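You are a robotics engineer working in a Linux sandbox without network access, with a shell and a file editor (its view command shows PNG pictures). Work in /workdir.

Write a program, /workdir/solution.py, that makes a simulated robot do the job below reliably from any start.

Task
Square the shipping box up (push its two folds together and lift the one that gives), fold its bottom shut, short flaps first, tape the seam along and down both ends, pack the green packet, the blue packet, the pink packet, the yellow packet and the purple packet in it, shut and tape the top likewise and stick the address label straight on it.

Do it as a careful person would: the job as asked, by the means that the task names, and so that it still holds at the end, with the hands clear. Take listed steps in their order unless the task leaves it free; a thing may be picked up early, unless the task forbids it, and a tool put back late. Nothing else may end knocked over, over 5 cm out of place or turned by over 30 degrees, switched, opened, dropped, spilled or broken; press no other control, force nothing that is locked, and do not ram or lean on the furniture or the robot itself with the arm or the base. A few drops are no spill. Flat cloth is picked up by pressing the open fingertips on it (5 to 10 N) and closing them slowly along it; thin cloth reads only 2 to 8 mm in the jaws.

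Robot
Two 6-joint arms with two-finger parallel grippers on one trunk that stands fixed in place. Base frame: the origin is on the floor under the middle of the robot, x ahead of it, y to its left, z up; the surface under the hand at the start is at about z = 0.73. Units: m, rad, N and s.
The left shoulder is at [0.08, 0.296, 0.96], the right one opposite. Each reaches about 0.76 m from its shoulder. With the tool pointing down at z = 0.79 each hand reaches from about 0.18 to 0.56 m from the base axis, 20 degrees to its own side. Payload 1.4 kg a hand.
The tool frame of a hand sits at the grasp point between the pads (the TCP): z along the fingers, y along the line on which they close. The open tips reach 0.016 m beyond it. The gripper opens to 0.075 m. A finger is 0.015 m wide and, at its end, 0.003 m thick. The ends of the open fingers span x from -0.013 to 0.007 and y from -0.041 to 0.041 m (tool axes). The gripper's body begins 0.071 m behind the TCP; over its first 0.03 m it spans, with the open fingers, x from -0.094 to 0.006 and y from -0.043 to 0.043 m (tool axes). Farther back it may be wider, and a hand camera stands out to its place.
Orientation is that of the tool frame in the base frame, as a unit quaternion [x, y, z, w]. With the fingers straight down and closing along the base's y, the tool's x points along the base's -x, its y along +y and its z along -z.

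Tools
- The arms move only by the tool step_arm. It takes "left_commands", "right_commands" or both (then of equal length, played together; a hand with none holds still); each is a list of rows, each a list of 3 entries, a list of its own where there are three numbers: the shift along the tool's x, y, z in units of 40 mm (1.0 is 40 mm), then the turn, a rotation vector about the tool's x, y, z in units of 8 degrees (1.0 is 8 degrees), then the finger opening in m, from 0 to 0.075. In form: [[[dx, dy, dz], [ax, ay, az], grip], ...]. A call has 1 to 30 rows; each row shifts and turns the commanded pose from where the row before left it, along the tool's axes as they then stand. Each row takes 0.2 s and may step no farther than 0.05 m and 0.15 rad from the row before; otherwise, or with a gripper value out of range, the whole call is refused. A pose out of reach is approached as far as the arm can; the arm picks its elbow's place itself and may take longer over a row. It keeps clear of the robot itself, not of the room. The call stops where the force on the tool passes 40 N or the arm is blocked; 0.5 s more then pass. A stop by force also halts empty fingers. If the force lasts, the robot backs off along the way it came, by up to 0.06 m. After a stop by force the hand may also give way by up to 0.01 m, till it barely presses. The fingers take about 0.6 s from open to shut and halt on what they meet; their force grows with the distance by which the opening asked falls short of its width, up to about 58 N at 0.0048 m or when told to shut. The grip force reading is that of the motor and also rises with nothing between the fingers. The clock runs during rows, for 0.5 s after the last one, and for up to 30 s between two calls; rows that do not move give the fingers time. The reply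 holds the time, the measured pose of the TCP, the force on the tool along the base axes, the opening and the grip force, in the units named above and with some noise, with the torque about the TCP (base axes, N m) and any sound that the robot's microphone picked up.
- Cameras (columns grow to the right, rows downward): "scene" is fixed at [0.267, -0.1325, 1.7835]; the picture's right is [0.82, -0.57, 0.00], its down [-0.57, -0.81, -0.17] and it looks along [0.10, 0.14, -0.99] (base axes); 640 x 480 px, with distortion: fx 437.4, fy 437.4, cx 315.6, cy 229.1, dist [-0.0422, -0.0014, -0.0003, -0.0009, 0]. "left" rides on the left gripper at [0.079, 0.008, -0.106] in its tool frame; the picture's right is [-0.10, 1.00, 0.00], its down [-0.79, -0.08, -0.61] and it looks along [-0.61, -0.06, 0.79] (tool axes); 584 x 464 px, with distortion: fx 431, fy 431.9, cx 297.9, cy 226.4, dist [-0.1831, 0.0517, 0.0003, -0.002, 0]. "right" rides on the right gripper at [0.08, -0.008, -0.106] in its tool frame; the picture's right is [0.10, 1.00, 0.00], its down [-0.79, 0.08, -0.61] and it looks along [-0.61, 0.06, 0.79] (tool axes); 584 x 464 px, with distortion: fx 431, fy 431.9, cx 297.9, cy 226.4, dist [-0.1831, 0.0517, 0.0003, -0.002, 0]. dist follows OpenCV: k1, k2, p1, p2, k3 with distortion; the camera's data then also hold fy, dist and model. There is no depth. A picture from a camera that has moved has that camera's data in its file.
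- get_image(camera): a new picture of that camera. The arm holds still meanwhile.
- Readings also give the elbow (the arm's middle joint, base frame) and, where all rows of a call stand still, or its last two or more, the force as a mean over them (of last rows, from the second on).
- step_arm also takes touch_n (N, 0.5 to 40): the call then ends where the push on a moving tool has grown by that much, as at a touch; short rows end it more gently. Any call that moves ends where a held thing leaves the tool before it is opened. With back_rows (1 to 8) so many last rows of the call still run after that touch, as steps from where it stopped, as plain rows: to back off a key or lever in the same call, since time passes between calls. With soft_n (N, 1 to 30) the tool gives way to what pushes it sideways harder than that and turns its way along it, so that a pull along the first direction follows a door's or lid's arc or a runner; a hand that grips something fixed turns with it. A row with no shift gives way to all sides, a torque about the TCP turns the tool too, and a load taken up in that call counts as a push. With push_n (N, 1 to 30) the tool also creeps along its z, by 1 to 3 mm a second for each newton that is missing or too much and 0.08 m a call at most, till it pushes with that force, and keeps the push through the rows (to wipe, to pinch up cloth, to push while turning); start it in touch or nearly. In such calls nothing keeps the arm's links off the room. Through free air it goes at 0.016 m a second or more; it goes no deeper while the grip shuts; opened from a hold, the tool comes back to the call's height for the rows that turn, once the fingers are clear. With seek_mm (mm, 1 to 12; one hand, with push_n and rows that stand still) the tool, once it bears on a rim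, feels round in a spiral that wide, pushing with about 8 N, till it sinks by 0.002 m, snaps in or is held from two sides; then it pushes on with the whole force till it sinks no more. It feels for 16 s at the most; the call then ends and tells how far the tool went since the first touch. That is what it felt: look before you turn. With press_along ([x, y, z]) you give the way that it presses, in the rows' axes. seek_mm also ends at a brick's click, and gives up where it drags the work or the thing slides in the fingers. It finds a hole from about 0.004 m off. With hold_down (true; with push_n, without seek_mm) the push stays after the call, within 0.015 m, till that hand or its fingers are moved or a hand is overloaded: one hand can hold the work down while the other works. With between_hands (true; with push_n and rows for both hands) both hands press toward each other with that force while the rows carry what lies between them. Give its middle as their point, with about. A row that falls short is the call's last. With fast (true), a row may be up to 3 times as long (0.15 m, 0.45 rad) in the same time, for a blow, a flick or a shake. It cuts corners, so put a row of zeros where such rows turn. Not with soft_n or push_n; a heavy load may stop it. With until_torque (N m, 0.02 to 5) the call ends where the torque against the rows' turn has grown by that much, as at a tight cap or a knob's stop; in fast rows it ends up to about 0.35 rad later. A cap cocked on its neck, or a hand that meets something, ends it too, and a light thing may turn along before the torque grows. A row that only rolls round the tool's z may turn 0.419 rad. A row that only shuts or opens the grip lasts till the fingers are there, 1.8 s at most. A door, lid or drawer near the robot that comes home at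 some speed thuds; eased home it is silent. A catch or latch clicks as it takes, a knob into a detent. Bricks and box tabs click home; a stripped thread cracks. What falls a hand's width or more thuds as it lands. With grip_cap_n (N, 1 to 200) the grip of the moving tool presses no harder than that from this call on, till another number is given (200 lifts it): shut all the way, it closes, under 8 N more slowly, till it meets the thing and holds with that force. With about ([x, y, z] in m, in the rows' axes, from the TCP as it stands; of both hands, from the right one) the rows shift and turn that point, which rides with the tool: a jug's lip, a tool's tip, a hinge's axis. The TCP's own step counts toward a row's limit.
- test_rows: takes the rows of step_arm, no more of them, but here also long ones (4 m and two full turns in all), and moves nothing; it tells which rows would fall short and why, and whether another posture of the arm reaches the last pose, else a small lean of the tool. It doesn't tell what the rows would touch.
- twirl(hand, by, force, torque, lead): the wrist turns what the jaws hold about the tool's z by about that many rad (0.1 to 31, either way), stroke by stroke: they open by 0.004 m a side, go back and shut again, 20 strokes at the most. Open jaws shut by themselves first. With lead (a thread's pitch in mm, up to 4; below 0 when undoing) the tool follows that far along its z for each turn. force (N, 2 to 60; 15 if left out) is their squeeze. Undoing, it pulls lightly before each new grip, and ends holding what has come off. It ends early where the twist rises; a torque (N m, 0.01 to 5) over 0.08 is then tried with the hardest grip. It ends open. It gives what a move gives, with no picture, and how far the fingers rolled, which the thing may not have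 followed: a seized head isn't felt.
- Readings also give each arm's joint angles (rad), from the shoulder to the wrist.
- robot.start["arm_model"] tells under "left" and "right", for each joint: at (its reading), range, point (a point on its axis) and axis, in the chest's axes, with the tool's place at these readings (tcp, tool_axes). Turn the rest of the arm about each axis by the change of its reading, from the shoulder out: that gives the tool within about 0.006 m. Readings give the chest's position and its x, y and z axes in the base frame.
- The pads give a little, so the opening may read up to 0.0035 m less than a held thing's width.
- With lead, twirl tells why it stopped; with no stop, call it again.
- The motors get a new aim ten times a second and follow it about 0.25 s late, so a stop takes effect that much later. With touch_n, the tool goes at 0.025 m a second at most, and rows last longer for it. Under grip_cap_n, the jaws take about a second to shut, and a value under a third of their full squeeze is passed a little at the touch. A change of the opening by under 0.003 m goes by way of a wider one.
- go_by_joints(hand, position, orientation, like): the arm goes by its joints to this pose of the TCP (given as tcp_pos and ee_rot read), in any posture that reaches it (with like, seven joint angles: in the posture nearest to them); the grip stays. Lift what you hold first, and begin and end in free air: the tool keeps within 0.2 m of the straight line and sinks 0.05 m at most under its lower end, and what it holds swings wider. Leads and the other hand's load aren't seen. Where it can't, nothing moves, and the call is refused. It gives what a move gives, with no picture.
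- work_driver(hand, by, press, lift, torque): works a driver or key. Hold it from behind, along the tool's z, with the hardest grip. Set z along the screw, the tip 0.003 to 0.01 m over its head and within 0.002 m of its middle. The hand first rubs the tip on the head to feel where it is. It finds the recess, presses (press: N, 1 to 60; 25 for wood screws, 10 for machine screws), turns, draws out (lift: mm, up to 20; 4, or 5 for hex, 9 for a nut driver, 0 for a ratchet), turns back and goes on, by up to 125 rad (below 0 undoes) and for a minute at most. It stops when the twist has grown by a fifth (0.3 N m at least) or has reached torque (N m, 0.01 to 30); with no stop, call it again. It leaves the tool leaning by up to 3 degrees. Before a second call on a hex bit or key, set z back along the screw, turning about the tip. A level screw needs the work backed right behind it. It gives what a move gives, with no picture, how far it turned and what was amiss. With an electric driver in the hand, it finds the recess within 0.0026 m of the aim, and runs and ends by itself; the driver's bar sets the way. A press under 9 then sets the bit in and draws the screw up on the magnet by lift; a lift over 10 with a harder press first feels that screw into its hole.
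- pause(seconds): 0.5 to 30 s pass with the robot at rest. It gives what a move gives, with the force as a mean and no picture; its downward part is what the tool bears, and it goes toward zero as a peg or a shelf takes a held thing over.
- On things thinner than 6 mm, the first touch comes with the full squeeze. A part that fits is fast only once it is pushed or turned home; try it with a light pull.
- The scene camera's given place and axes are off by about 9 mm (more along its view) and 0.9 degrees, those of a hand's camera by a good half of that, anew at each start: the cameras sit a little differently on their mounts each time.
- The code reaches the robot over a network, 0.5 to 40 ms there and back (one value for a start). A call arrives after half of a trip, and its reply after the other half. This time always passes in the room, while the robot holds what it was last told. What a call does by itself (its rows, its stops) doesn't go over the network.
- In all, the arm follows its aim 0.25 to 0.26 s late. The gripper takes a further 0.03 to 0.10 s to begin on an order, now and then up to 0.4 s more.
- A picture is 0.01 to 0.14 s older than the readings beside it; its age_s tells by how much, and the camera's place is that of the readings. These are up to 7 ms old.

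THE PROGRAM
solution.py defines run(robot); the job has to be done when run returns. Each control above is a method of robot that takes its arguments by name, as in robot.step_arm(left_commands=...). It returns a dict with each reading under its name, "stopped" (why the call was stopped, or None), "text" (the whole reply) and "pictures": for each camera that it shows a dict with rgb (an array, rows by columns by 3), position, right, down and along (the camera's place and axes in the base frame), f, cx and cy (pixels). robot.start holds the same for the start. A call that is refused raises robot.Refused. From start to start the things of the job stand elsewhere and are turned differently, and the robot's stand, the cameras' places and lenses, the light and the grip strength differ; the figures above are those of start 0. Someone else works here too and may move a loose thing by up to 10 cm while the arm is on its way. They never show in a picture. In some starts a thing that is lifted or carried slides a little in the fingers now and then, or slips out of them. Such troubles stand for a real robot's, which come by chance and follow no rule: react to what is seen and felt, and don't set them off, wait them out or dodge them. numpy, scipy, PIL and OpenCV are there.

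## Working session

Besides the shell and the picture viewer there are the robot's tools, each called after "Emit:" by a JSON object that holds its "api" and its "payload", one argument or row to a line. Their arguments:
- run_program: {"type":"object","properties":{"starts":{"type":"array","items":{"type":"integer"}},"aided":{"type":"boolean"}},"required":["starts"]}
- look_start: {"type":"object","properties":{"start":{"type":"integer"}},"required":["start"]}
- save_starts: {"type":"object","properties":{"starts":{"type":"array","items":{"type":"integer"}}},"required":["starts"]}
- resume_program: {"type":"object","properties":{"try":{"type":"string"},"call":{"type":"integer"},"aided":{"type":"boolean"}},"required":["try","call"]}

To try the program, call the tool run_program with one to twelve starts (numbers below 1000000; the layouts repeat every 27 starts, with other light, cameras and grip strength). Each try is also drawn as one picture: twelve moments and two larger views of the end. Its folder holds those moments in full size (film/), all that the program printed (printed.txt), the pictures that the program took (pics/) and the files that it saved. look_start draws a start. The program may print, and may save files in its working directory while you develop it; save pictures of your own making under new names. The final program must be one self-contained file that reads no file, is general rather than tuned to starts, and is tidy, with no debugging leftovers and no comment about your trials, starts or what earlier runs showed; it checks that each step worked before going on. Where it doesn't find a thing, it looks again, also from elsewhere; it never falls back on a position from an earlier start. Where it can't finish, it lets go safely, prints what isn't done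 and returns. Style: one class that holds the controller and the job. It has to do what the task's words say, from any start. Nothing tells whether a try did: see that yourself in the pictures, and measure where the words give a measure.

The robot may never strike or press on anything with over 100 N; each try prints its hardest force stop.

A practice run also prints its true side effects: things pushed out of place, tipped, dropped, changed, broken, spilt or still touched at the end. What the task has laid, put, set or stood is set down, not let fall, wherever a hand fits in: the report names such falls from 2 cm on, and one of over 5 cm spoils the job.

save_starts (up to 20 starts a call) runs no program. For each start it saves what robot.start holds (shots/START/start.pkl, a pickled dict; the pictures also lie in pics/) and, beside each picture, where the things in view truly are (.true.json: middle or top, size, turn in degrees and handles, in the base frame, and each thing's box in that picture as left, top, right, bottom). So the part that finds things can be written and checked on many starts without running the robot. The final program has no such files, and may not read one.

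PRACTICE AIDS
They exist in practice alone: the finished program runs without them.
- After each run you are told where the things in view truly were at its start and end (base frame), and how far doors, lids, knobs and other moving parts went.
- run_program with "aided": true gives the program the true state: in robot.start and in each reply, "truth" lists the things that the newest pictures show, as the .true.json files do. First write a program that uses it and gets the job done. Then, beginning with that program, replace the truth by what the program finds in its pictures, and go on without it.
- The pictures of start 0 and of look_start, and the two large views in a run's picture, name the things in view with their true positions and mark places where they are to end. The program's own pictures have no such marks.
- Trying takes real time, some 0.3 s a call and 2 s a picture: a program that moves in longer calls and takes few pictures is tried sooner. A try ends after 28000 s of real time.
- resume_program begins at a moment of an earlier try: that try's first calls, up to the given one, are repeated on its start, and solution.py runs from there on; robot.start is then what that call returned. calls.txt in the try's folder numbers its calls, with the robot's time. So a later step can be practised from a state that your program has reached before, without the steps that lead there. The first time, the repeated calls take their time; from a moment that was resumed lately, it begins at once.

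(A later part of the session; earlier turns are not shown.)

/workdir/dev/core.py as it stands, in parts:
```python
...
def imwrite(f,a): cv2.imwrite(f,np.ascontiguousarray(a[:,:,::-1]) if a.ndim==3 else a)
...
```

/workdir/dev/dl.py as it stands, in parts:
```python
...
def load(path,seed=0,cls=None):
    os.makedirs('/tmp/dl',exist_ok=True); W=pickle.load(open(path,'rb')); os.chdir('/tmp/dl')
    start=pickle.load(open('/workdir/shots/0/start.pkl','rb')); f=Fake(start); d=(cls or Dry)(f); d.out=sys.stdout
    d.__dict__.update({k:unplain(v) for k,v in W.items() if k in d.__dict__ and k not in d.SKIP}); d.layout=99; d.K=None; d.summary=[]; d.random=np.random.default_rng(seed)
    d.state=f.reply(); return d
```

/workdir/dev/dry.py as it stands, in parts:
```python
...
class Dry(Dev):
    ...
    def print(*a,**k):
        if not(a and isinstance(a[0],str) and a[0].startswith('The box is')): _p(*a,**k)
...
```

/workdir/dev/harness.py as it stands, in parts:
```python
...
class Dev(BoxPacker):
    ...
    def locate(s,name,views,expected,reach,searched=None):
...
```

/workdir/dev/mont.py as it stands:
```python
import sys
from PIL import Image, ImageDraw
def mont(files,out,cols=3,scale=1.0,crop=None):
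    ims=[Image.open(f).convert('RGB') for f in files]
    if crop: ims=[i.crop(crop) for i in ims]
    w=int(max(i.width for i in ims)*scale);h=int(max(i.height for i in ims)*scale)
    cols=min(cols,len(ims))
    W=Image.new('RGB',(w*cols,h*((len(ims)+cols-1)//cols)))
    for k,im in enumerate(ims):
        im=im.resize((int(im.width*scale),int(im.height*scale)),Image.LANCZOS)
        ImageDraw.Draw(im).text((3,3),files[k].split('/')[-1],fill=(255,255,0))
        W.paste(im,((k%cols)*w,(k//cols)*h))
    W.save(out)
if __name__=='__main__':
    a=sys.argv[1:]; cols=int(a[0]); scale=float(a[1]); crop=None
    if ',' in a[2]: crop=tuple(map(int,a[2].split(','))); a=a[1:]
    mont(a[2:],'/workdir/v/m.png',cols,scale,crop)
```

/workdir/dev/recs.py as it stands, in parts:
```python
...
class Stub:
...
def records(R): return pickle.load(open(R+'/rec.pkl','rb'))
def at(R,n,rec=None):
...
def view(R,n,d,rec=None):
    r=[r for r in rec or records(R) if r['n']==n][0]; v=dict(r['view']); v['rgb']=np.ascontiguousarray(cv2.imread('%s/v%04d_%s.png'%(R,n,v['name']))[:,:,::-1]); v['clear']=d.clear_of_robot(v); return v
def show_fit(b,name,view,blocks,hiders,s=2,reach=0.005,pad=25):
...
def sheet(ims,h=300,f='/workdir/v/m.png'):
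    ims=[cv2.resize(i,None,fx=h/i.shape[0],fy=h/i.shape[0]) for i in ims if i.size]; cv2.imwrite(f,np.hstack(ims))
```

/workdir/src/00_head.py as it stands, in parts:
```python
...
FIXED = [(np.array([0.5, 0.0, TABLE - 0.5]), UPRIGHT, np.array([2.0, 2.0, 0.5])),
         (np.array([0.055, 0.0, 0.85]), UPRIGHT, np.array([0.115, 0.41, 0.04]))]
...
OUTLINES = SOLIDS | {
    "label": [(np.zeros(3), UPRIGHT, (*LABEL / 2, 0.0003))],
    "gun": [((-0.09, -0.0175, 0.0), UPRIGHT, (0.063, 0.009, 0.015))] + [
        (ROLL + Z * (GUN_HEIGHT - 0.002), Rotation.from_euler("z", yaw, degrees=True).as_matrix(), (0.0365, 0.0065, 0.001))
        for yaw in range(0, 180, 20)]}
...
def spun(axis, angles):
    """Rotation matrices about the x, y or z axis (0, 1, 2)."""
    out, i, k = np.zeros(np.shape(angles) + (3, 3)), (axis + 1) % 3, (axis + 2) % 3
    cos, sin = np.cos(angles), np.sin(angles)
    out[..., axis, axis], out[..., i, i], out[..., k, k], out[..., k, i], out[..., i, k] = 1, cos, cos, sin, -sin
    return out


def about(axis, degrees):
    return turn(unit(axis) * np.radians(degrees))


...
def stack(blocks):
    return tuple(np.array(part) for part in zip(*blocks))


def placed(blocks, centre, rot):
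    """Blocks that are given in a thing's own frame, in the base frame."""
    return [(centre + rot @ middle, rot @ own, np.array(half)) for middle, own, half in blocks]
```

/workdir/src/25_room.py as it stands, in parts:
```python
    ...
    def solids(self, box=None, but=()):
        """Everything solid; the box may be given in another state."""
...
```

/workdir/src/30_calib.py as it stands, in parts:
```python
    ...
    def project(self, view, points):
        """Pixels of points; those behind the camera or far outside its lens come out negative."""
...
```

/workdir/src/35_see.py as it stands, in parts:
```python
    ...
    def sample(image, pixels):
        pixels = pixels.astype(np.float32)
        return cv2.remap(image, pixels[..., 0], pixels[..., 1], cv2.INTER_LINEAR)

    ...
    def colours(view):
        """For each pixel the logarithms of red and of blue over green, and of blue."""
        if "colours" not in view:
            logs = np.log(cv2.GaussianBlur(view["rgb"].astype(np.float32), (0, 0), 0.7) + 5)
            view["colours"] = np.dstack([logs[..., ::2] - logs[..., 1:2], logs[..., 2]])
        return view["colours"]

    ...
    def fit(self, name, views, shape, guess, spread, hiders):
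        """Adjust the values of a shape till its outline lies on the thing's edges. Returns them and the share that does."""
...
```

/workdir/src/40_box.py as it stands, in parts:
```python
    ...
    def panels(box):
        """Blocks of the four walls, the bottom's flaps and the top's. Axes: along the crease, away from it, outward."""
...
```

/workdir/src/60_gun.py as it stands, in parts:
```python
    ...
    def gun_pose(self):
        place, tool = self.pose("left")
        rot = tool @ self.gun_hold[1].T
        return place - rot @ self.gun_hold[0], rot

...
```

```bash
cd /workdir; R=runs/056_start5; python3 dev/mont.py 3 0.8 $R/v0146_left.png $R/v0150_left.png $R/v0185_left.png $R/v0378_left.png $R/v0382_left.png $R/v0417_left.png; grep -E "^#(17[5-9]|18[0-5]|14[0-9]|150) " $R/log.txt | cut -c1-230
```

```text
#141     see gun 2 0.01 SURE merit 2.21 seen 0.70 off [-2.  1.  0.] err [-2. -1.  0.] -0
#141     see box 1 0.01 SURE merit 2.57 seen 0.61 off [2. 0. 0.] err [ 0. -1.  0.] rot[ 0.  0. -0.] skew 90/92
#141     see label 1 0.01 no merit 0.00 seen 0.00 off [-9. 24.  0.] err [-8. 23. -0.] 1
#141     see pink 1 0.01 no merit 0.00 seen 0.00 off [-30.   0.   0.] err [-31.  -0.   0.] 0
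#142   take_gun 343.3 |l [0.359 0.677 0.754] e[-3.  1. -1.] 0.2d F[ 1. -0. -1.] g49.9/0  
#142       T box [0.36  0.139 0.866] d[ 1.  2. -0.] rot[-0. -0.  0.] skew 92 91 90 90 90
#143   take_gun 345.1 |l [0.359 0.676 0.753] e[-3.  1. -2.] 0.2d F[ 1. -0. -1.] g22.1/53  
#143       T box [0.36  0.139 0.866] d[ 1.  2. -0.] rot[-0. -0.  0.] skew 92 91 90 90 90
#144   take_gun 346.8 |l [0.357 0.675 0.81 ] e[-1. -1. -3.] 0.7d F[-0.  0.  1.] g22.1/53  
#144       T box [0.36  0.139 0.866] d[ 1.  2. -0.] rot[-0. -0.  0.] skew 92 91 90 90 90 gun slip [ 1. -1. -1.]
#146 GUNPIC lifted
#146       T box [0.36  0.139 0.866] d[ 1.  2. -0.] rot[-0. -0.  0.] skew 92 91 90 90 90 gun slip [ 1. -1. -1.]
#147   travel 358.0 |l [0.406 0.125 1.32 ] e[-5.  2.  5.] 1.2d F[ 2. -2. -0.] g22.1/53  
#148   travel 363.4 |l [0.216 0.027 1.173] e[1. 3. 5.] 0.9d F[ 1. -1. -0.] g22.1/53  
#150 GUNPIC travel
#150       T box [0.36  0.139 0.866] d[ 1.  2. -0.] rot[-0. -0.  0.] skew 92 91 90 90 90 gun slip [-2. -2. -4.]
#176     see gun 2 0.01 SURE merit 2.19 seen 0.70 off [ 3. -4.  0.] err [ 3. -2.  0.] 0
#176     see box 1 0.01 SURE merit 2.59 seen 0.61 off [-0. -0.  0.] err [ 0. -1.  0.] rot[ 0.  0. -0.] skew 90/92
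#176     see label 1 0.01 no merit 0.00 seen 0.00 off [-12.  15.   0.] err [-11.  14.  -0.] 1
#176     see pink 1 0.01 no merit 0.00 seen 0.00 off [  6. -27.   0.] err [  5. -27.   0.] 0
#177   take_gun 414.7 |l [0.363 0.671 0.754] e[-4. -2. -1.] 0.3d F[ 1. -0. -1.] g49.9/0  
#177       T box [0.36  0.139 0.866] d[-1.  1. -0.] rot[-0. -0.  0.] skew 92 91 90 90 90
#178   take_gun 416.4 |l [0.363 0.672 0.753] e[-4. -1. -2.] 0.4d F[ 0. -1. -1.] g21.9/53  
#178       T box [0.36  0.139 0.866] d[-1.  1. -0.] rot[-0. -0.  0.] skew 92 91 90 90 90
#179   take_gun 418.2 |l [0.361 0.673 0.81 ] e[-3. -1. -3.] 0.7d F[0. 0. 1.] g21.9/53  
#179       T box [0.36  0.139 0.866] d[-1.  1. -0.] rot[-0. -0.  0.] skew 92 91 90 90 90 gun slip [-2. -1. -1.]
#181 GUNPIC lifted
#181       T box [0.36  0.139 0.866] d[-1.  1. -0.] rot[-0. -0.  0.] skew 92 91 90 90 90 gun slip [-2. -1. -1.]
#182   travel 427.6 |l [0.333 0.137 1.351] e[-5.  3.  5.] 0.8d F[ 3. -3.  0.] g21.9/53  
#183   travel 432.5 |l [0.217 0.023 1.169] e[ 0. -1.  0.] 0.5d F[ 0. -1. -0.] g21.9/54  
#185 GUNPIC travel
#185       T box [0.36  0.139 0.866] d[-1.  1. -0.] rot[ 0. -0.  0.] skew 92 91 90 90 90 gun slip [-3. -3.  3.]
```

View /workdir/v/m.png

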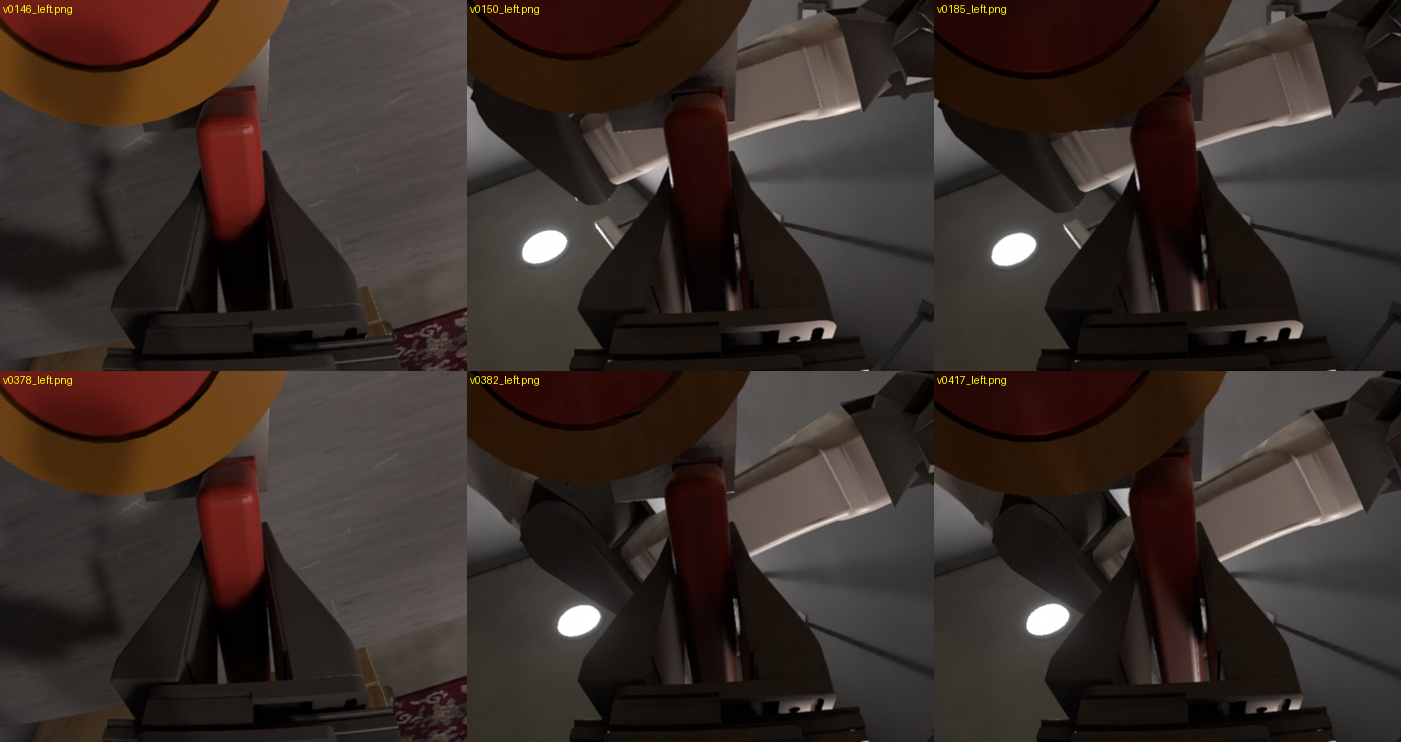

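```bash
cd /workdir; cat > /tmp/a.py <<'E'
exec(open('/workdir/dev/recs.py').read())
R='/workdir/runs/056_start5'; rec=records(R)
for n in (145,149,184,200):
    for r in rec:
        if r['n']==n:
            for t in r['reply'].get('truth') or []:
                if 'gun' in t['name'] or 'tape' in t['name']: print(n,t)
last=[r for r in rec if r['reply'].get('truth')][-1]
print([t['name'] for t in last['reply']['truth']])
for t in last['reply']['truth']:
    if 'tape' in t['name']: print(t)
E
python3 /tmp/a.py; ls runs/056_start5 | grep -v "^v0\|^ck"; cat src/30_calib.py | sed -n 1,75p
```

```text
145 {'name': 'red tape gun', 'centre': [0.424, 0.674, 0.814], 'size': [0.307, 0.125, 0.058], 'yaw': -15.0, 'tilt': 1, 'foot_top_z': [0.784, 0.845], 'handles': [[0.329, 0.681, 0.815]]}
149 {'name': 'red tape gun', 'centre': [0.207, 0.016, 1.114], 'size': [0.307, 0.125, 0.058], 'yaw': -50.0, 'tilt': 95, 'foot_top_z': [0.958, 1.269], 'handles': [[0.216, 0.033, 1.207]]}
184 {'name': 'red tape gun', 'centre': [0.204, 0.019, 1.112], 'size': [0.307, 0.125, 0.058], 'yaw': 96.0, 'tilt': 89, 'foot_top_z': [0.957, 1.267], 'handles': [[0.218, 0.026, 1.206]]}
200 {'name': 'red tape gun', 'centre': [0.506, 0.247, 1.083], 'size': [0.307, 0.125, 0.058], 'yaw': -139.0, 'tilt': 89, 'foot_top_z': [0.917, 1.249], 'handles': [[0.548, 0.285, 1.159]]}
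['shipping box', 'address label', 'shipping box front top flap', 'red rag', 'shipping box right top flap', 'shipping box left top flap', 'red tape gun', 'shipping box back top flap', 'shipping box right wall', 'shipping box left wall']
{'name': 'red tape gun', 'centre': [0.462, 0.551, 0.759], 'size': [0.307, 0.125, 0.058], 'yaw': 24.0, 'tilt': 0, 'foot_top_z': [0.73, 0.788], 'handles': [[0.383, 0.497, 0.759]]}
calls.txt
film
film.png
log.txt
pics
printed.txt
rec.pkl
solution.py
    # ---------------------------------------------------------------- cameras

    def camera_pose(self, name, q=None):
        place, rot = self.mount[name]
        if name == "scene":
            return place, rot
        tcp, tool = self.pose_at(name, self.joints(name) if q is None else q)
        return tcp + tool @ place, tool @ rot

    def look(self, name):
        """A new picture, with the calibrated place of its camera. A hand first comes to rest."""
        if name in HANDS:
            self.state = self.robot.pause(seconds=0.5)
        place, rot = self.camera_pose(name)
        view = dict(name=name, rgb=np.ascontiguousarray(self.robot.get_image(camera=name)["pictures"][name]["rgb"]),
                    place=place, rot=rot, q=None if name == "scene" else self.joints(name))
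        return dict(view, clear=self.clear_of_robot(view))

    def project(self, view, points):
        """Pixels of points; those behind the camera or far outside its lens come out negative."""
        matrix, (k1, k2, p1, p2, _) = self.lens[view["name"]]
        local = (points - view["place"]) @ view["rot"]
        depth = np.maximum(local[..., 2], 1e-3)
        x, y = local[..., 0] / depth, local[..., 1] / depth
        r2 = x * x + y * y
        gain = 1 + k1 * r2 + k2 * r2 * r2
        u = (x * gain + 2 * p1 * x * y + p2 * (r2 + 2 * x * x)) * matrix[0, 0] + matrix[0, 2]
        v = (y * gain + 2 * p2 * x * y + p1 * (r2 + 2 * y * y)) * matrix[1, 1] + matrix[1, 2]
        return np.where((r2 < 1.5)[..., None], np.stack([u, v], -1), -99.0)

    def undistort(self, view, pixels):
        matrix, dist = self.lens[view["name"]]
        pixels = np.asarray(pixels, float).reshape(-1, 1, 2)
        return cv2.undistortPointsIter(pixels, matrix, dist, None, None, (3, 30, 1e-6))[:, 0]

    def rays(self, view, pixels):
        flat = self.undistort(view, pixels)
        rays = np.c_[flat, np.ones(len(flat))] @ view["rot"].T
        return rays / np.linalg.norm(rays, axis=1)[:, None]

    def on_plane(self, view, pixels, height):
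        rays = self.rays(view, pixels)
        return view["place"] + rays * ((height - view["place"][2]) / rays[:, 2:])

    def clear_of_robot(self, view):
        """Mask of the pixels that the arms do not cover."""
        mask, focal = np.full(view["rgb"].shape[:2], 255, np.uint8), self.lens[view["name"]][0][0, 0]
        for hand in HANDS:
            if hand == view["name"]:
                own = dict(zip(("place", "rot"), self.mount[hand]), name=hand)
                for side in (1, -1):
                    pixels = self.project(own, (FINGER + Y * self.state[hand + "_finger_gap"] / 2) * [1, side, 1])
                    cv2.fillConvexPoly(mask, cv2.convexHull(pixels[pixels[:, 1] > 0].astype(np.int32)), 0)
                mask[int(0.77 * len(mask)):] = 0
                continue
            balls = self.body(hand, self.joints(hand))
            sizes = focal * (1.3 * balls[:, 3] + 0.016) / np.maximum((balls[:, :3] - view["place"]) @ view["rot"][:, 2], 0.05)
            for (u, v), size in zip(self.project(view, balls[:, :3]), sizes):
                if u != -99:
                    cv2.circle(mask, (int(u), int(v)), int(size), 0, -1)
        return mask

    # ---------------------------------------------------------------- calibration

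    def find_tracks(self, views):
        """Features seen in three or more views: rows of (view, point, x, y) and a first guess of the points."""
        sift, matcher = cv2.SIFT_create(1500, contrastThreshold=0.012, enable_precise_upscale=True), cv2.BFMatcher()
        found = []
        for view in views:
            grey = cv2.cvtColor(view["rgb"], cv2.COLOR_RGB2GRAY)
            keys, codes = sift.detectAndCompute(grey, view["clear"])
            found.append((self.undistort(view, [key.pt for key in keys]), np.sqrt(codes / codes.sum(1)[:, None])))
        parent = {}

        def root(node):
```

```bash
cd /workdir; cat > dev/gunfit.py <<'E'
exec(open('/workdir/dev/recs.py').read())
import re
CASES=[]
for R in sorted(glob.glob('/workdir/runs/056_start*')):
    rec=records(R)
    for l in open(R+'/log.txt'):
        m=re.match(r'#(\d+) GUNPIC (\w+)',l)
        if m:
            n=int(m[1]); d=at(R,n,rec); v=view(R,n,d,rec); t=d.T['red tape gun']
            if t['call']<n-1: continue
            K,sh=d.K; c=K.T@(np.array(t['centre'])-sh); h=K.T@(np.array(t['handles'][0])-sh); C,G=d.gun_pose()
            u=(h-c)@G; piv=np.degrees(np.arctan2(-u[2],-u[0]))
            slip=(c-C)@G
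            CASES.append(dict(R=R[-7:],n=n,kind=m[2],nose=G[2,0],piv=piv,slip=slip,view=v,pose=(C,G),hold=d.gun_hold,lens=d.lens,grey=d.grey,mount=d.mount))
pickle.dump(CASES,open('/tmp/guncases.pkl','wb'))
for c in CASES:
    if c['nose']<-0.8 or c['kind']=='lifted' and abs(c['hold'][1][0,0]-0.99)<0.02: print(c['R'],c['n'],c['kind'],'piv %.1f'%c['piv'],(c['slip']*1000).round(0),'roller z %.0f'%((c['slip'][2]+0.139*np.radians(c['piv']))*1000))
E
python3 dev/gunfit.py
```

```text
_start0 171 lifted piv 0.3 [-3.  1. -1.] roller z -0
_start0 175 travel piv -0.2 [-6. -2.  2.] roller z 2
_start0 352 lifted piv -0.4 [-1. -1. -2.] roller z -3
_start0 356 travel piv -0.5 [-3. -3.  3.] roller z 1
start10 145 lifted piv -0.5 [-3. -1. -3.] roller z -4
start10 149 travel piv -4.2 [-3.  3. -1.] roller z -11
start13 258 lifted piv -0.5 [-2. -0. -1.] roller z -2
start13 262 travel piv -0.2 [-3. -1. -2.] roller z -2
start17 147 lifted piv -0.1 [-1.  3. -1.] roller z -2
start17 151 travel piv -0.1 [-3. -1.  4.] roller z 4
start20 155 lifted piv 0.3 [ 4. -2.  1.] roller z 1
start20 160 travel piv 0.4 [-2. -3.  4.] roller z 5
start20 193 lifted piv 0.3 [ 2. -1.  1.] roller z 1
start20 197 travel piv -0.0 [-1. -4.  3.] roller z 3
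start20 230 lifted piv 0.3 [ 5. -1.  2.] roller z 3
start20 234 travel piv -6.6 [-1. -3. -4.] roller z -20
start20 279 lifted piv -0.4 [ 3. -2. -1.] roller z -2
start20 283 travel piv 2.1 [-1. -3.  7.] roller z 12
start20 315 lifted piv 0.3 [ 2. -1.  1.] roller z 2
start20 319 travel piv -0.2 [-2. -5.  3.] roller z 2
start20 351 lifted piv 0.1 [ 2. -2. -0.] roller z 0
start20 356 travel piv 2.5 [-4. -3.  6.] roller z 12
start22 144 lifted piv 0.2 [ 1. -0. -0.] roller z 0
start22 148 travel piv -0.6 [-3. -4.  3.] roller z 1
_start3 201 lifted piv 0.1 [-4.  3. -1.] roller z -1
_start3 205 travel piv -0.5 [-10.  -2.   6.] roller z 4
_start3 438 lifted piv -0.4 [-4.  3. -2.] roller z -3
_start3 442 travel piv 0.1 [-9. -1.  5.] roller z 5
_start5 146 lifted piv -0.4 [ 1. -1. -1.] roller z -3
_start5 150 travel piv -4.3 [-2. -2. -4.] roller z -15
_start5 181 lifted piv -0.1 [-2. -1. -1.] roller z -1
_start5 185 travel piv 1.9 [-3. -3.  3.] roller z 7
_start5 378 lifted piv -0.4 [ 0. -0. -0.] roller z -1
_start5 382 travel piv -4.8 [-2. -0. -5.] roller z -17
_start5 413 lifted piv -0.3 [-1. -1. -1.] roller z -2
_start5 417 travel piv 4.0 [ 3. -2.  6.] roller z 15
```

```bash
cd /workdir; cat > /tmp/g.py <<'E'
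exec(open('/workdir/dev/recs.py').read())
C=pickle.load(open('/tmp/guncases.pkl','rb')); os.chdir('/tmp'); d=Dev(Stub())
ims=[]
for c in C:
    if not(c['nose']<-0.8 or c['kind']=='lifted' and abs(c['hold'][1][0,0]-0.99)<0.02): continue
    d.lens,d.grey=c['lens'],c['grey']; centre,rot=c['pose']; P=c['hold'][0]
    def shape(piv,dx,dz):
        R=about(Y,-piv); return placed(OUTLINES['gun'],centre+rot@(P-R@P+[dx,0,dz]),rot@R)
    v,share=d.fit('gun',[c['view']],shape,np.zeros(3),[6,0.004,0.003],FIXED)
    print(c['R'],c['n'],c['kind'],'piv %.1f'%c['piv'],(c['slip']*1000).round(0),'fit %.1f %.1f %.1f share %.2f'%(v[0],v[1]*1e3,v[2]*1e3,share))
    if (c['R'],c['n']) in(('_start5',146),('_start5',150),('start20',234),('start10',149)): ims.append(show_fit(d,'gun',c['view'],shape(*v),FIXED,s=1,pad=500))
sheet(ims,h=380)
E
python3 /tmp/g.py
```

```text
_start0 171 lifted piv 0.3 [-3.  1. -1.] fit 2.8 -1.2 0.4 share 0.73
_start0 175 travel piv -0.2 [-6. -2.  2.] fit 1.8 -1.2 0.0 share 0.20
_start0 352 lifted piv -0.4 [-1. -1. -2.] fit 2.0 -0.6 0.0 share 0.69
_start0 356 travel piv -0.5 [-3. -3.  3.] fit 2.3 -1.5 0.0 share 0.39
start10 145 lifted piv -0.5 [-3. -1. -3.] fit 2.6 -2.7 -0.1 share 0.88
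start10 149 travel piv -4.2 [-3.  3. -1.] fit 0.0 0.0 0.0 share 0.00
start13 258 lifted piv -0.5 [-2. -0. -1.] fit 0.3 0.8 0.2 share 0.65
start13 262 travel piv -0.2 [-3. -1. -2.] fit 0.0 0.0 0.0 share 0.00
start17 147 lifted piv -0.1 [-1.  3. -1.] fit 1.2 -0.5 -0.2 share 0.80
start17 151 travel piv -0.1 [-3. -1.  4.] fit 0.8 -0.7 -0.0 share 0.20
start20 155 lifted piv 0.3 [ 4. -2.  1.] fit -0.2 1.2 0.0 share 0.72
start20 160 travel piv 0.4 [-2. -3.  4.] fit 0.0 0.0 0.0 share 0.00
start20 193 lifted piv 0.3 [ 2. -1.  1.] fit -1.1 1.9 0.0 share 0.66
start20 197 travel piv -0.0 [-1. -4.  3.] fit -1.5 1.4 0.0 share 0.10
start20 230 lifted piv 0.3 [ 5. -1.  2.] fit -1.0 2.0 -0.0 share 0.77
start20 234 travel piv -6.6 [-1. -3. -4.] fit 0.0 0.0 0.0 share 0.00
start20 279 lifted piv -0.4 [ 3. -2. -1.] fit 0.0 0.3 0.0 share 0.72
start20 283 travel piv 2.1 [-1. -3.  7.] fit -0.5 0.4 0.0 share 0.10
start20 315 lifted piv 0.3 [ 2. -1.  1.] fit -1.1 1.3 0.0 share 0.76
start20 319 travel piv -0.2 [-2. -5.  3.] fit -1.1 1.1 0.0 share 0.10
start20 351 lifted piv 0.1 [ 2. -2. -0.] fit -0.5 0.6 0.0 share 0.72
start20 356 travel piv 2.5 [-4. -3.  6.] fit 0.4 -0.3 -0.0 share 0.10
start22 144 lifted piv 0.2 [ 1. -0. -0.] fit -0.0 0.4 -0.1 share 0.79
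start22 148 travel piv -0.6 [-3. -4.  3.] fit 0.0 0.0 0.0 share 0.00
_start3 201 lifted piv 0.1 [-4.  3. -1.] fit -0.1 -1.4 0.2 share 0.40
_start3 205 travel piv -0.5 [-10.  -2.   6.] fit 0.0 0.0 0.0 share 0.00
_start3 438 lifted piv -0.4 [-4.  3. -2.] fit -0.1 -1.4 0.1 share 0.45
_start3 442 travel piv 0.1 [-9. -1.  5.] fit 0.0 0.0 0.0 share 0.00
_start5 146 lifted piv -0.4 [ 1. -1. -1.] fit -0.8 0.2 -0.2 share 0.70
_start5 150 travel piv -4.3 [-2. -2. -4.] fit 0.0 0.0 0.0 share 0.00
_start5 181 lifted piv -0.1 [-2. -1. -1.] fit 1.0 -1.5 -0.1 share 0.76
_start5 185 travel piv 1.9 [-3. -3.  3.] fit 0.0 0.0 0.0 share 0.00
_start5 378 lifted piv -0.4 [ 0. -0. -0.] fit 0.5 -0.2 -0.1 share 0.85
_start5 382 travel piv -4.8 [-2. -0. -5.] fit -0.1 0.2 0.0 share 0.30
_start5 413 lifted piv -0.3 [-1. -1. -1.] fit -0.4 -0.4 -0.3 share 0.87
_start5 417 travel piv 4.0 [ 3. -2.  6.] fit -0.3 0.2 -0.0 share 0.30
```

View /workdir/v/m.png

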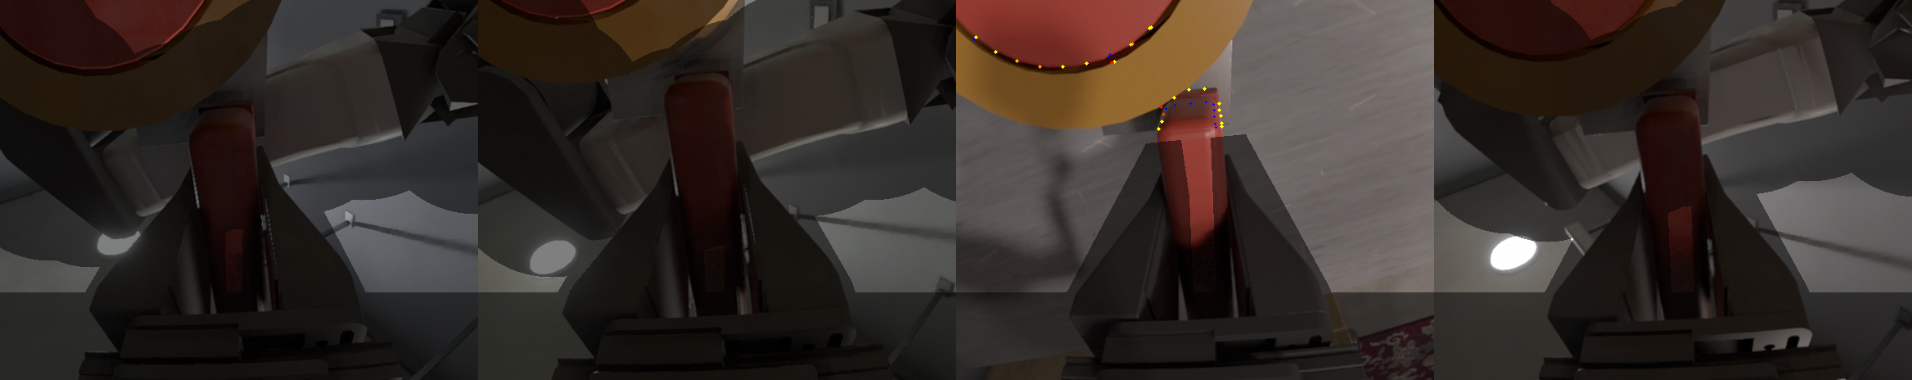

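```bash
cd /workdir; cat > /tmp/g2.py <<'E'
exec(open('/workdir/dev/recs.py').read())
C=pickle.load(open('/tmp/guncases.pkl','rb'))
ims=[]
for key in (('start20',230),('start20',234),('start10',149),('_start3',205),('_start5',417),('start13',262)):
    c=[c for c in C if (c['R'],c['n'])==key][0]
    im=np.log(c['view']['rgb'][:260,:420].astype(float)+4); im=(im-np.log(6))/(np.log(230)-np.log(6))
    ims.append(cv2.resize(np.clip(im*255,0,255).astype('u1')[:,:,::-1],None,fx=1.4,fy=1.4,interpolation=cv2.INTER_CUBIC))
cv2.imwrite('/workdir/v/m.png',np.vstack([np.hstack(ims[:3]),np.hstack(ims[3:])]))
E
python3 /tmp/g2.py
```

```text
(no output)
```

View /workdir/v/m.png

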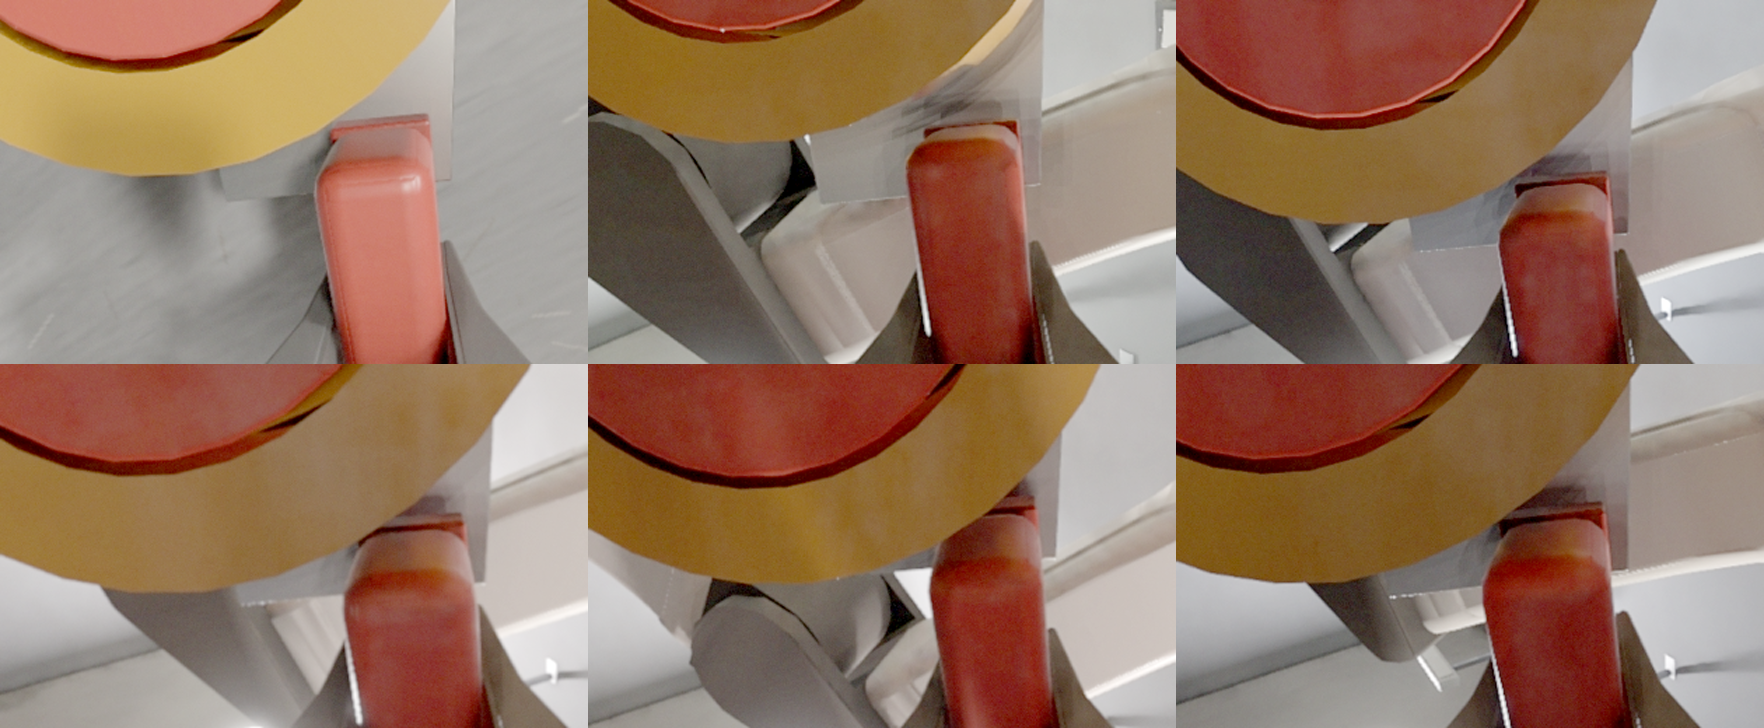

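```bash
cd /workdir; cat > /tmp/g3.py <<'E'
exec(open('/workdir/dev/recs.py').read())
C=pickle.load(open('/tmp/guncases.pkl','rb')); os.chdir('/tmp'); d=Dev(Stub())
C=[c for c in C if c['nose']<-0.8 or c['kind']=='lifted' and abs(c['hold'][1][0,0]-0.99)<0.02]
ims=[]
for c in C:
    d.lens,d.grey=c['lens'],c['grey']; centre,rot=c['pose']; v=c['view']; col=d.colours(v)-d.grey['left']
    if (c['R'],c['n']) in (('start20',230),('start20',234),('start10',149),('_start3',205),('_start5',417),('start13',262),('_start0',175),('start22',148),('start17',151)):
        def at_(p): return d.sample(col,d.project(v,centre+np.array([[p]])@rot.T))[0,0].round(2)
        print(c['R'],c['n'],'roll',at_((-0.007,0.008,0.024)),'handle',at_((-0.045,-0.0175,0.015)),'rgb',v['rgb'][80,120])
    if c['kind']=='lifted' and len(ims)<8 and c['n']%2==0:
        s=c['slip']
        xs,ys=np.arange(0.02,-0.05,-0.0002),np.arange(0.04,-0.04,-0.0002)
        row=[]
        for z in (0.024,-0.024):
            P=np.stack(np.broadcast_arrays(xs[:,None],ys,z),-1)+s*[1,0,0]
            im=d.sample(v['rgb'],d.project(v,centre+P@rot.T))[:,:,::-1].copy()
            for k in range(0,400,50): im[k:k+1,::4]=255; im[::4,k:k+1]=255
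            if z>0: cv2.circle(im,(160,-75),270,(0,255,0),1)
            row.append(im)
        ims.append(np.vstack(row))
cv2.imwrite('/workdir/v/m.png',np.hstack(ims[::2]))
E
python3 /tmp/g3.py
```

```text
_start0 175 roll [ 1.03 -0.46 -2.81] handle [ 0.99 -0.11 -1.95] rgb [57 15 10]
start10 149 roll [ 0.46 -0.73 -2.  ] handle [ 0.95 -0.08 -1.97] rgb [53  8  5]
start13 262 roll [ 0.41 -0.66 -2.09] handle [ 0.97 -0.13 -2.22] rgb [33 19  7]
start17 151 roll [ 0.42 -0.64 -1.74] handle [ 1.11 -0.13 -2.14] rgb [14  1  0]
start20 230 roll [ 0.4  -0.99 -1.34] handle [ 1.09 -0.2  -1.17] rgb [90 57 16]
start20 234 roll [ 0.49 -0.91 -2.1 ] handle [ 1.21 -0.15 -2.23] rgb [45 26 10]
start22 148 roll [ 0.41 -0.56 -1.68] handle [ 0.94 -0.1  -1.92] rgb [49 13 11]
_start3 205 roll [ 0.99 -0.2  -1.99] handle [ 1.17 -0.03 -2.2 ] rgb [47 27 14]
_start5 417 roll [ 0.47 -0.91 -1.97] handle [ 1.26 -0.11 -2.25] rgb [27  2  0]
```

View /workdir/v/m.png

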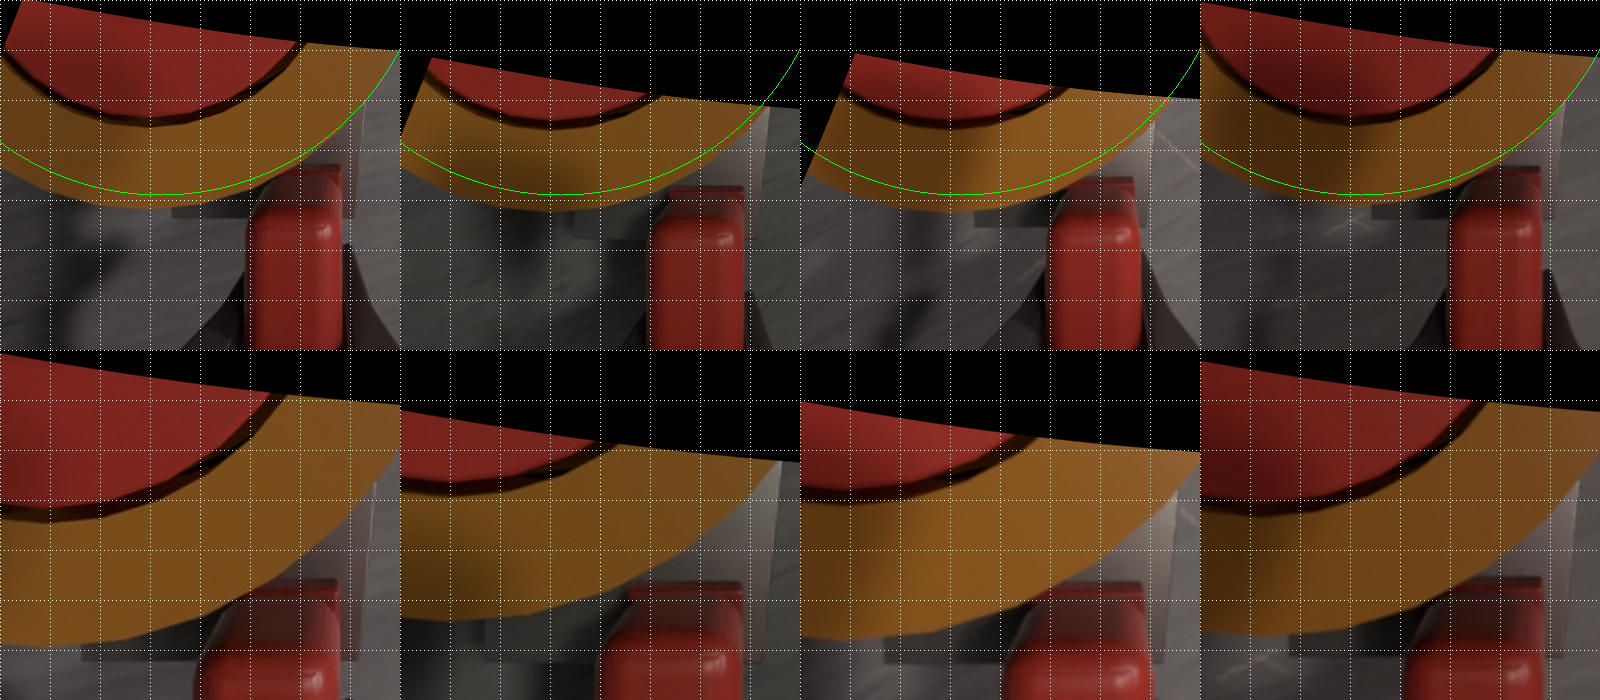

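```bash
cd /workdir; cat > /tmp/g4.py <<'E'
exec(open('/workdir/dev/recs.py').read())
C=pickle.load(open('/tmp/guncases.pkl','rb')); os.chdir('/tmp'); d=Dev(Stub())
C=[c for c in C if c['nose']<-0.8 or c['kind']=='lifted' and abs(c['hold'][1][0,0]-0.99)<0.02]
def est(c,cx=0.0345,cy=0.010,R=0.056,zr=0.024,xb=-0.0262,zb=-0.024,wz=0.02):
    d.lens,d.grey=c['lens'],c['grey']; centre,rot=c['pose']; v=c['view']; col=d.colours(v)-d.grey['left']; P=c['hold'][0]
    maps=[np.clip(-col[...,1]/0.6,0,1),np.clip((col[...,0]+col[...,1])/0.6,0,1)]
    out=spun(2,np.radians(np.linspace(160,235,16)))[:,:,0]
    marks=[([cx,cy,zr]+out*R,out),(np.linspace([xb,-0.027,zb],[xb,-0.019,zb],5),X)]
    def score(vals):
        R=spun(1,-np.radians(vals[:,0])); shift=P-R@P+vals[:,1:]
        tot=[]
        for m,(pts,o) in zip(maps,marks):
            def s(off): return d.sample(m,d.project(v,centre+((pts+o*off)@np.swapaxes(R,1,2)+shift[:,None])@rot.T)).mean(1)
            tot.append(np.mean([s(-e)-s(e) for e in (0.0003,0.0008,0.0016)],0))
        return np.array(tot)
    spread=np.array([6,0.006,0.0007,0.003]); best=np.zeros(4); rng=np.random.default_rng(0)
    for k in (1,0.4,0.15,0.05):
        vals=best+rng.normal(0,1,(4000,4))*spread*k
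        S=score(vals); i=(S.sum(0)-wz*((vals/spread)**2).sum(1)).argmax(); best=vals[i]
    return best,S[:,i]
E=[]
t=time.time()
for c in C:
    b,S=est(c); P=c['hold'][0]; R=about(Y,-b[0]); sl=P-R@P+b[1:]
    print(c['R'],c['n'],c['kind'],'piv %.1f'%c['piv'],(c['slip']*1000).round(0),'fit %.1f'%b[0],(sl*1e3).round(1),S.round(2)); E.append(b[0]-c['piv'])
print(np.mean(E),np.std(E),(time.time()-t)/len(C))
E
python3 /tmp/g4.py
```

```text
_start0 171 lifted piv 0.3 [-3.  1. -1.] fit 1.1 [-1.4  0.4  3.8] [0.76 0.61]
_start0 175 travel piv -0.2 [-6. -2.  2.] fit -0.8 [-2.5  1.3  2.1] [0.75 0.41]
_start0 352 lifted piv -0.4 [-1. -1. -2.] fit 0.6 [-0.9  0.4  1.7] [0.82 0.6 ]
_start0 356 travel piv -0.5 [-3. -3.  3.] fit -1.6 [-1.6  0.4  0.7] [0.63 0.51]
start10 145 lifted piv -0.5 [-3. -1. -3.] fit 0.4 [-3.9  0.2  0.9] [0.81 0.75]
start10 149 travel piv -4.2 [-3.  3. -1.] fit -4.0 [-2.3 -0.1 -4.4] [0.73 0.47]
start13 258 lifted piv -0.5 [-2. -0. -1.] fit 0.8 [2.7 0.6 2.7] [0.75 0.75]
start13 262 travel piv -0.2 [-3. -1. -2.] fit 0.4 [2.8 0.4 2.3] [0.72 0.42]
start17 147 lifted piv -0.1 [-1.  3. -1.] fit 0.8 [-0.3  0.5  1. ] [0.82 0.72]
start17 151 travel piv -0.1 [-3. -1.  4.] fit -1.5 [-0.8  0.5 -0. ] [0.74 0.38]
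start20 155 lifted piv 0.3 [ 4. -2.  1.] fit 0.7 [ 3.5 -0.2  0.2] [0.8  0.72]
start20 160 travel piv 0.4 [-2. -3.  4.] fit -0.4 [ 2.8  0.1 -1.7] [0.73 0.43]
start20 193 lifted piv 0.3 [ 2. -1.  1.] fit 0.8 [4.3 0.  0.4] [0.79 0.68]
start20 197 travel piv -0.0 [-1. -4.  3.] fit -0.4 [ 3.6  0.1 -1.4] [0.74 0.42]
start20 230 lifted piv 0.3 [ 5. -1.  2.] fit 0.8 [4.4 0.2 0.5] [0.81 0.7 ]
start20 234 travel piv -6.6 [-1. -3. -4.] fit -6.8 [ 5.1 -0.  -8.8] [0.54 0.36]
start20 279 lifted piv -0.4 [ 3. -2. -1.] fit 0.6 [ 1.6  0.4 -0.2] [0.82 0.69]
start20 283 travel piv 2.1 [-1. -3.  7.] fit 1.5 [3.9 0.3 1. ] [0.74 0.35]
start20 315 lifted piv 0.3 [ 2. -1.  1.] fit 0.8 [ 3.2  0.2 -1.1] [0.8  0.67]
start20 319 travel piv -0.2 [-2. -5.  3.] fit -0.6 [ 3.1  0.1 -0.3] [0.73 0.41]
start20 351 lifted piv 0.1 [ 2. -2. -0.] fit 0.9 [ 2.1  0.3 -1. ] [0.83 0.68]
start20 356 travel piv 2.5 [-4. -3.  6.] fit 1.9 [1.1 0.1 2.5] [0.76 0.32]
start22 144 lifted piv 0.2 [ 1. -0. -0.] fit 0.6 [1.6 0.1 0.5] [0.84 0.72]
start22 148 travel piv -0.6 [-3. -4.  3.] fit -1.5 [ 0.5  0.1 -2.1] [0.76 0.3 ]
_start3 201 lifted piv 0.1 [-4.  3. -1.] fit 0.5 [-5.4 -0.2 -0.3] [0.83 0.71]
_start3 205 travel piv -0.5 [-10.  -2.   6.] fit -1.2 [-6.2  0.4 -1.5] [0.73 0.37]
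_start3 438 lifted piv -0.4 [-4.  3. -2.] fit 0.8 [-4.9  0.4  0.4] [0.81 0.7 ]
_start3 442 travel piv 0.1 [-9. -1.  5.] fit -1.0 [-5.   0.1  0.9] [0.65 0.43]
_start5 146 lifted piv -0.4 [ 1. -1. -1.] fit 0.5 [ 1.6  0.  -2. ] [0.78 0.66]
_start5 150 travel piv -4.3 [-2. -2. -4.] fit -4.4 [ 2.2 -0.1 -6.8] [0.75 0.48]
_start5 181 lifted piv -0.1 [-2. -1. -1.] fit 0.6 [-1.7 -0.3 -2.4] [0.8  0.65]
_start5 185 travel piv 1.9 [-3. -3.  3.] fit 3.0 [ 1.1 -0.5  1.5] [0.75 0.39]
_start5 378 lifted piv -0.4 [ 0. -0. -0.] fit 0.4 [ 0.6  0.3 -1. ] [0.79 0.65]
_start5 382 travel piv -4.8 [-2. -0. -5.] fit -4.9 [ 1.3 -0.2 -5.9] [0.77 0.56]
_start5 413 lifted piv -0.3 [-1. -1. -1.] fit 0.3 [ 0.7 -0.4 -2.3] [0.78 0.64]
_start5 417 travel piv 4.0 [ 3. -2.  6.] fit 2.8 [ 4.5 -0.3  2.4] [0.77 0.33]
0.13484469438822388 0.7746993222623142 0.24527782864040798
```

```bash
cd /workdir; grep -n "see box" runs/056_start10/log.txt | sed -n '14,24p' | cut -c1-170; cat > /tmp/b.py <<'E'
exec(open('/workdir/dev/recs.py').read())
R='/workdir/runs/056_start10'; rec=records(R); d=at(R,181,rec); v=view(R,182,d,rec)
f=d.locate('box',[v],d.box,0.01)
H=d.solids(but=['box'])
sheet([show_fit(d,'box',v,d.panels(d.box),H,s=3),show_fit(d,'box',v,d.panels(f.pose),H,s=3)],h=500)
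E
python3 /tmp/b.py
```

```text
120:#105     see box 1 0.01 SURE merit 1.89 seen 0.95 off [-4. -3.  0.] err [-6. -2.  2.] rot[-0.  1. -0.] skew 89/89
121:#105     see box 1 0.01 no merit 0.98 seen 0.90 off [-35.  -7.  -2.] err [-31.  16. -47.] rot[  1. -89.   0.] skew 101/89
125:#106     see box 1 0.01 SURE merit 1.82 seen 0.95 off [0. 0. 0.] err [-5. -2.  2.] rot[-0.  1. -0.] skew 89/89
131:#109     see box 1 0.01 SURE merit 1.94 seen 0.94 off [-1. -0.  0.] err [-6. -2.  2.] rot[-0.  1. -1.] skew 89/89
142:#113     see box 1 0.01 no merit 1.66 seen 0.57 off [ -2. -28.   0.] err [ -7. -25.   2.] rot[-0.  1.  0.] skew 90/88
143:#113     see box 1 0.15 no merit 1.61 seen 0.57 off [ -2. -28.   0.] err [ -7. -25.   2.] rot[-0.  1.  0.] skew 90/88
146:#116     see box 1 0.01 SURE merit 1.92 seen 1.00 off [-2. -7.  0.] err [-6. -3.  2.] rot[-0.  1. -0.] skew 90/88
152:#118     see box 1 0.01 SURE merit 2.60 seen 0.64 off [-0. -1.  0.] err [-6. -5.  2.] rot[-0.  1. -0.] skew 90/88
163:#124     see box 1 0.01 SURE merit 1.98 seen 0.80 off [5. 9. 0.] err [-1.  1.  0.] rot[-0. -0.  0.] skew 90/92
164:#124     see box 1 0.01 no merit 0.88 seen 0.79 off [-25. -21.   0.] err [-37.  15.   0.] rot[ 0. -0. 61.] skew 90/92
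165:#124     see box 1 0.01 SURE merit 1.71 seen 0.88 off [  8. -13.   0.] err [-1.  1.  0.] rot[-0. -0.  0.] skew 90/92
#181     see box 1 0.01 no merit 1.25 seen 0.62 off [-48.   7.   0.] err [-47.   6.   0.] rot[-0.  0. 11.] skew 90/90
```

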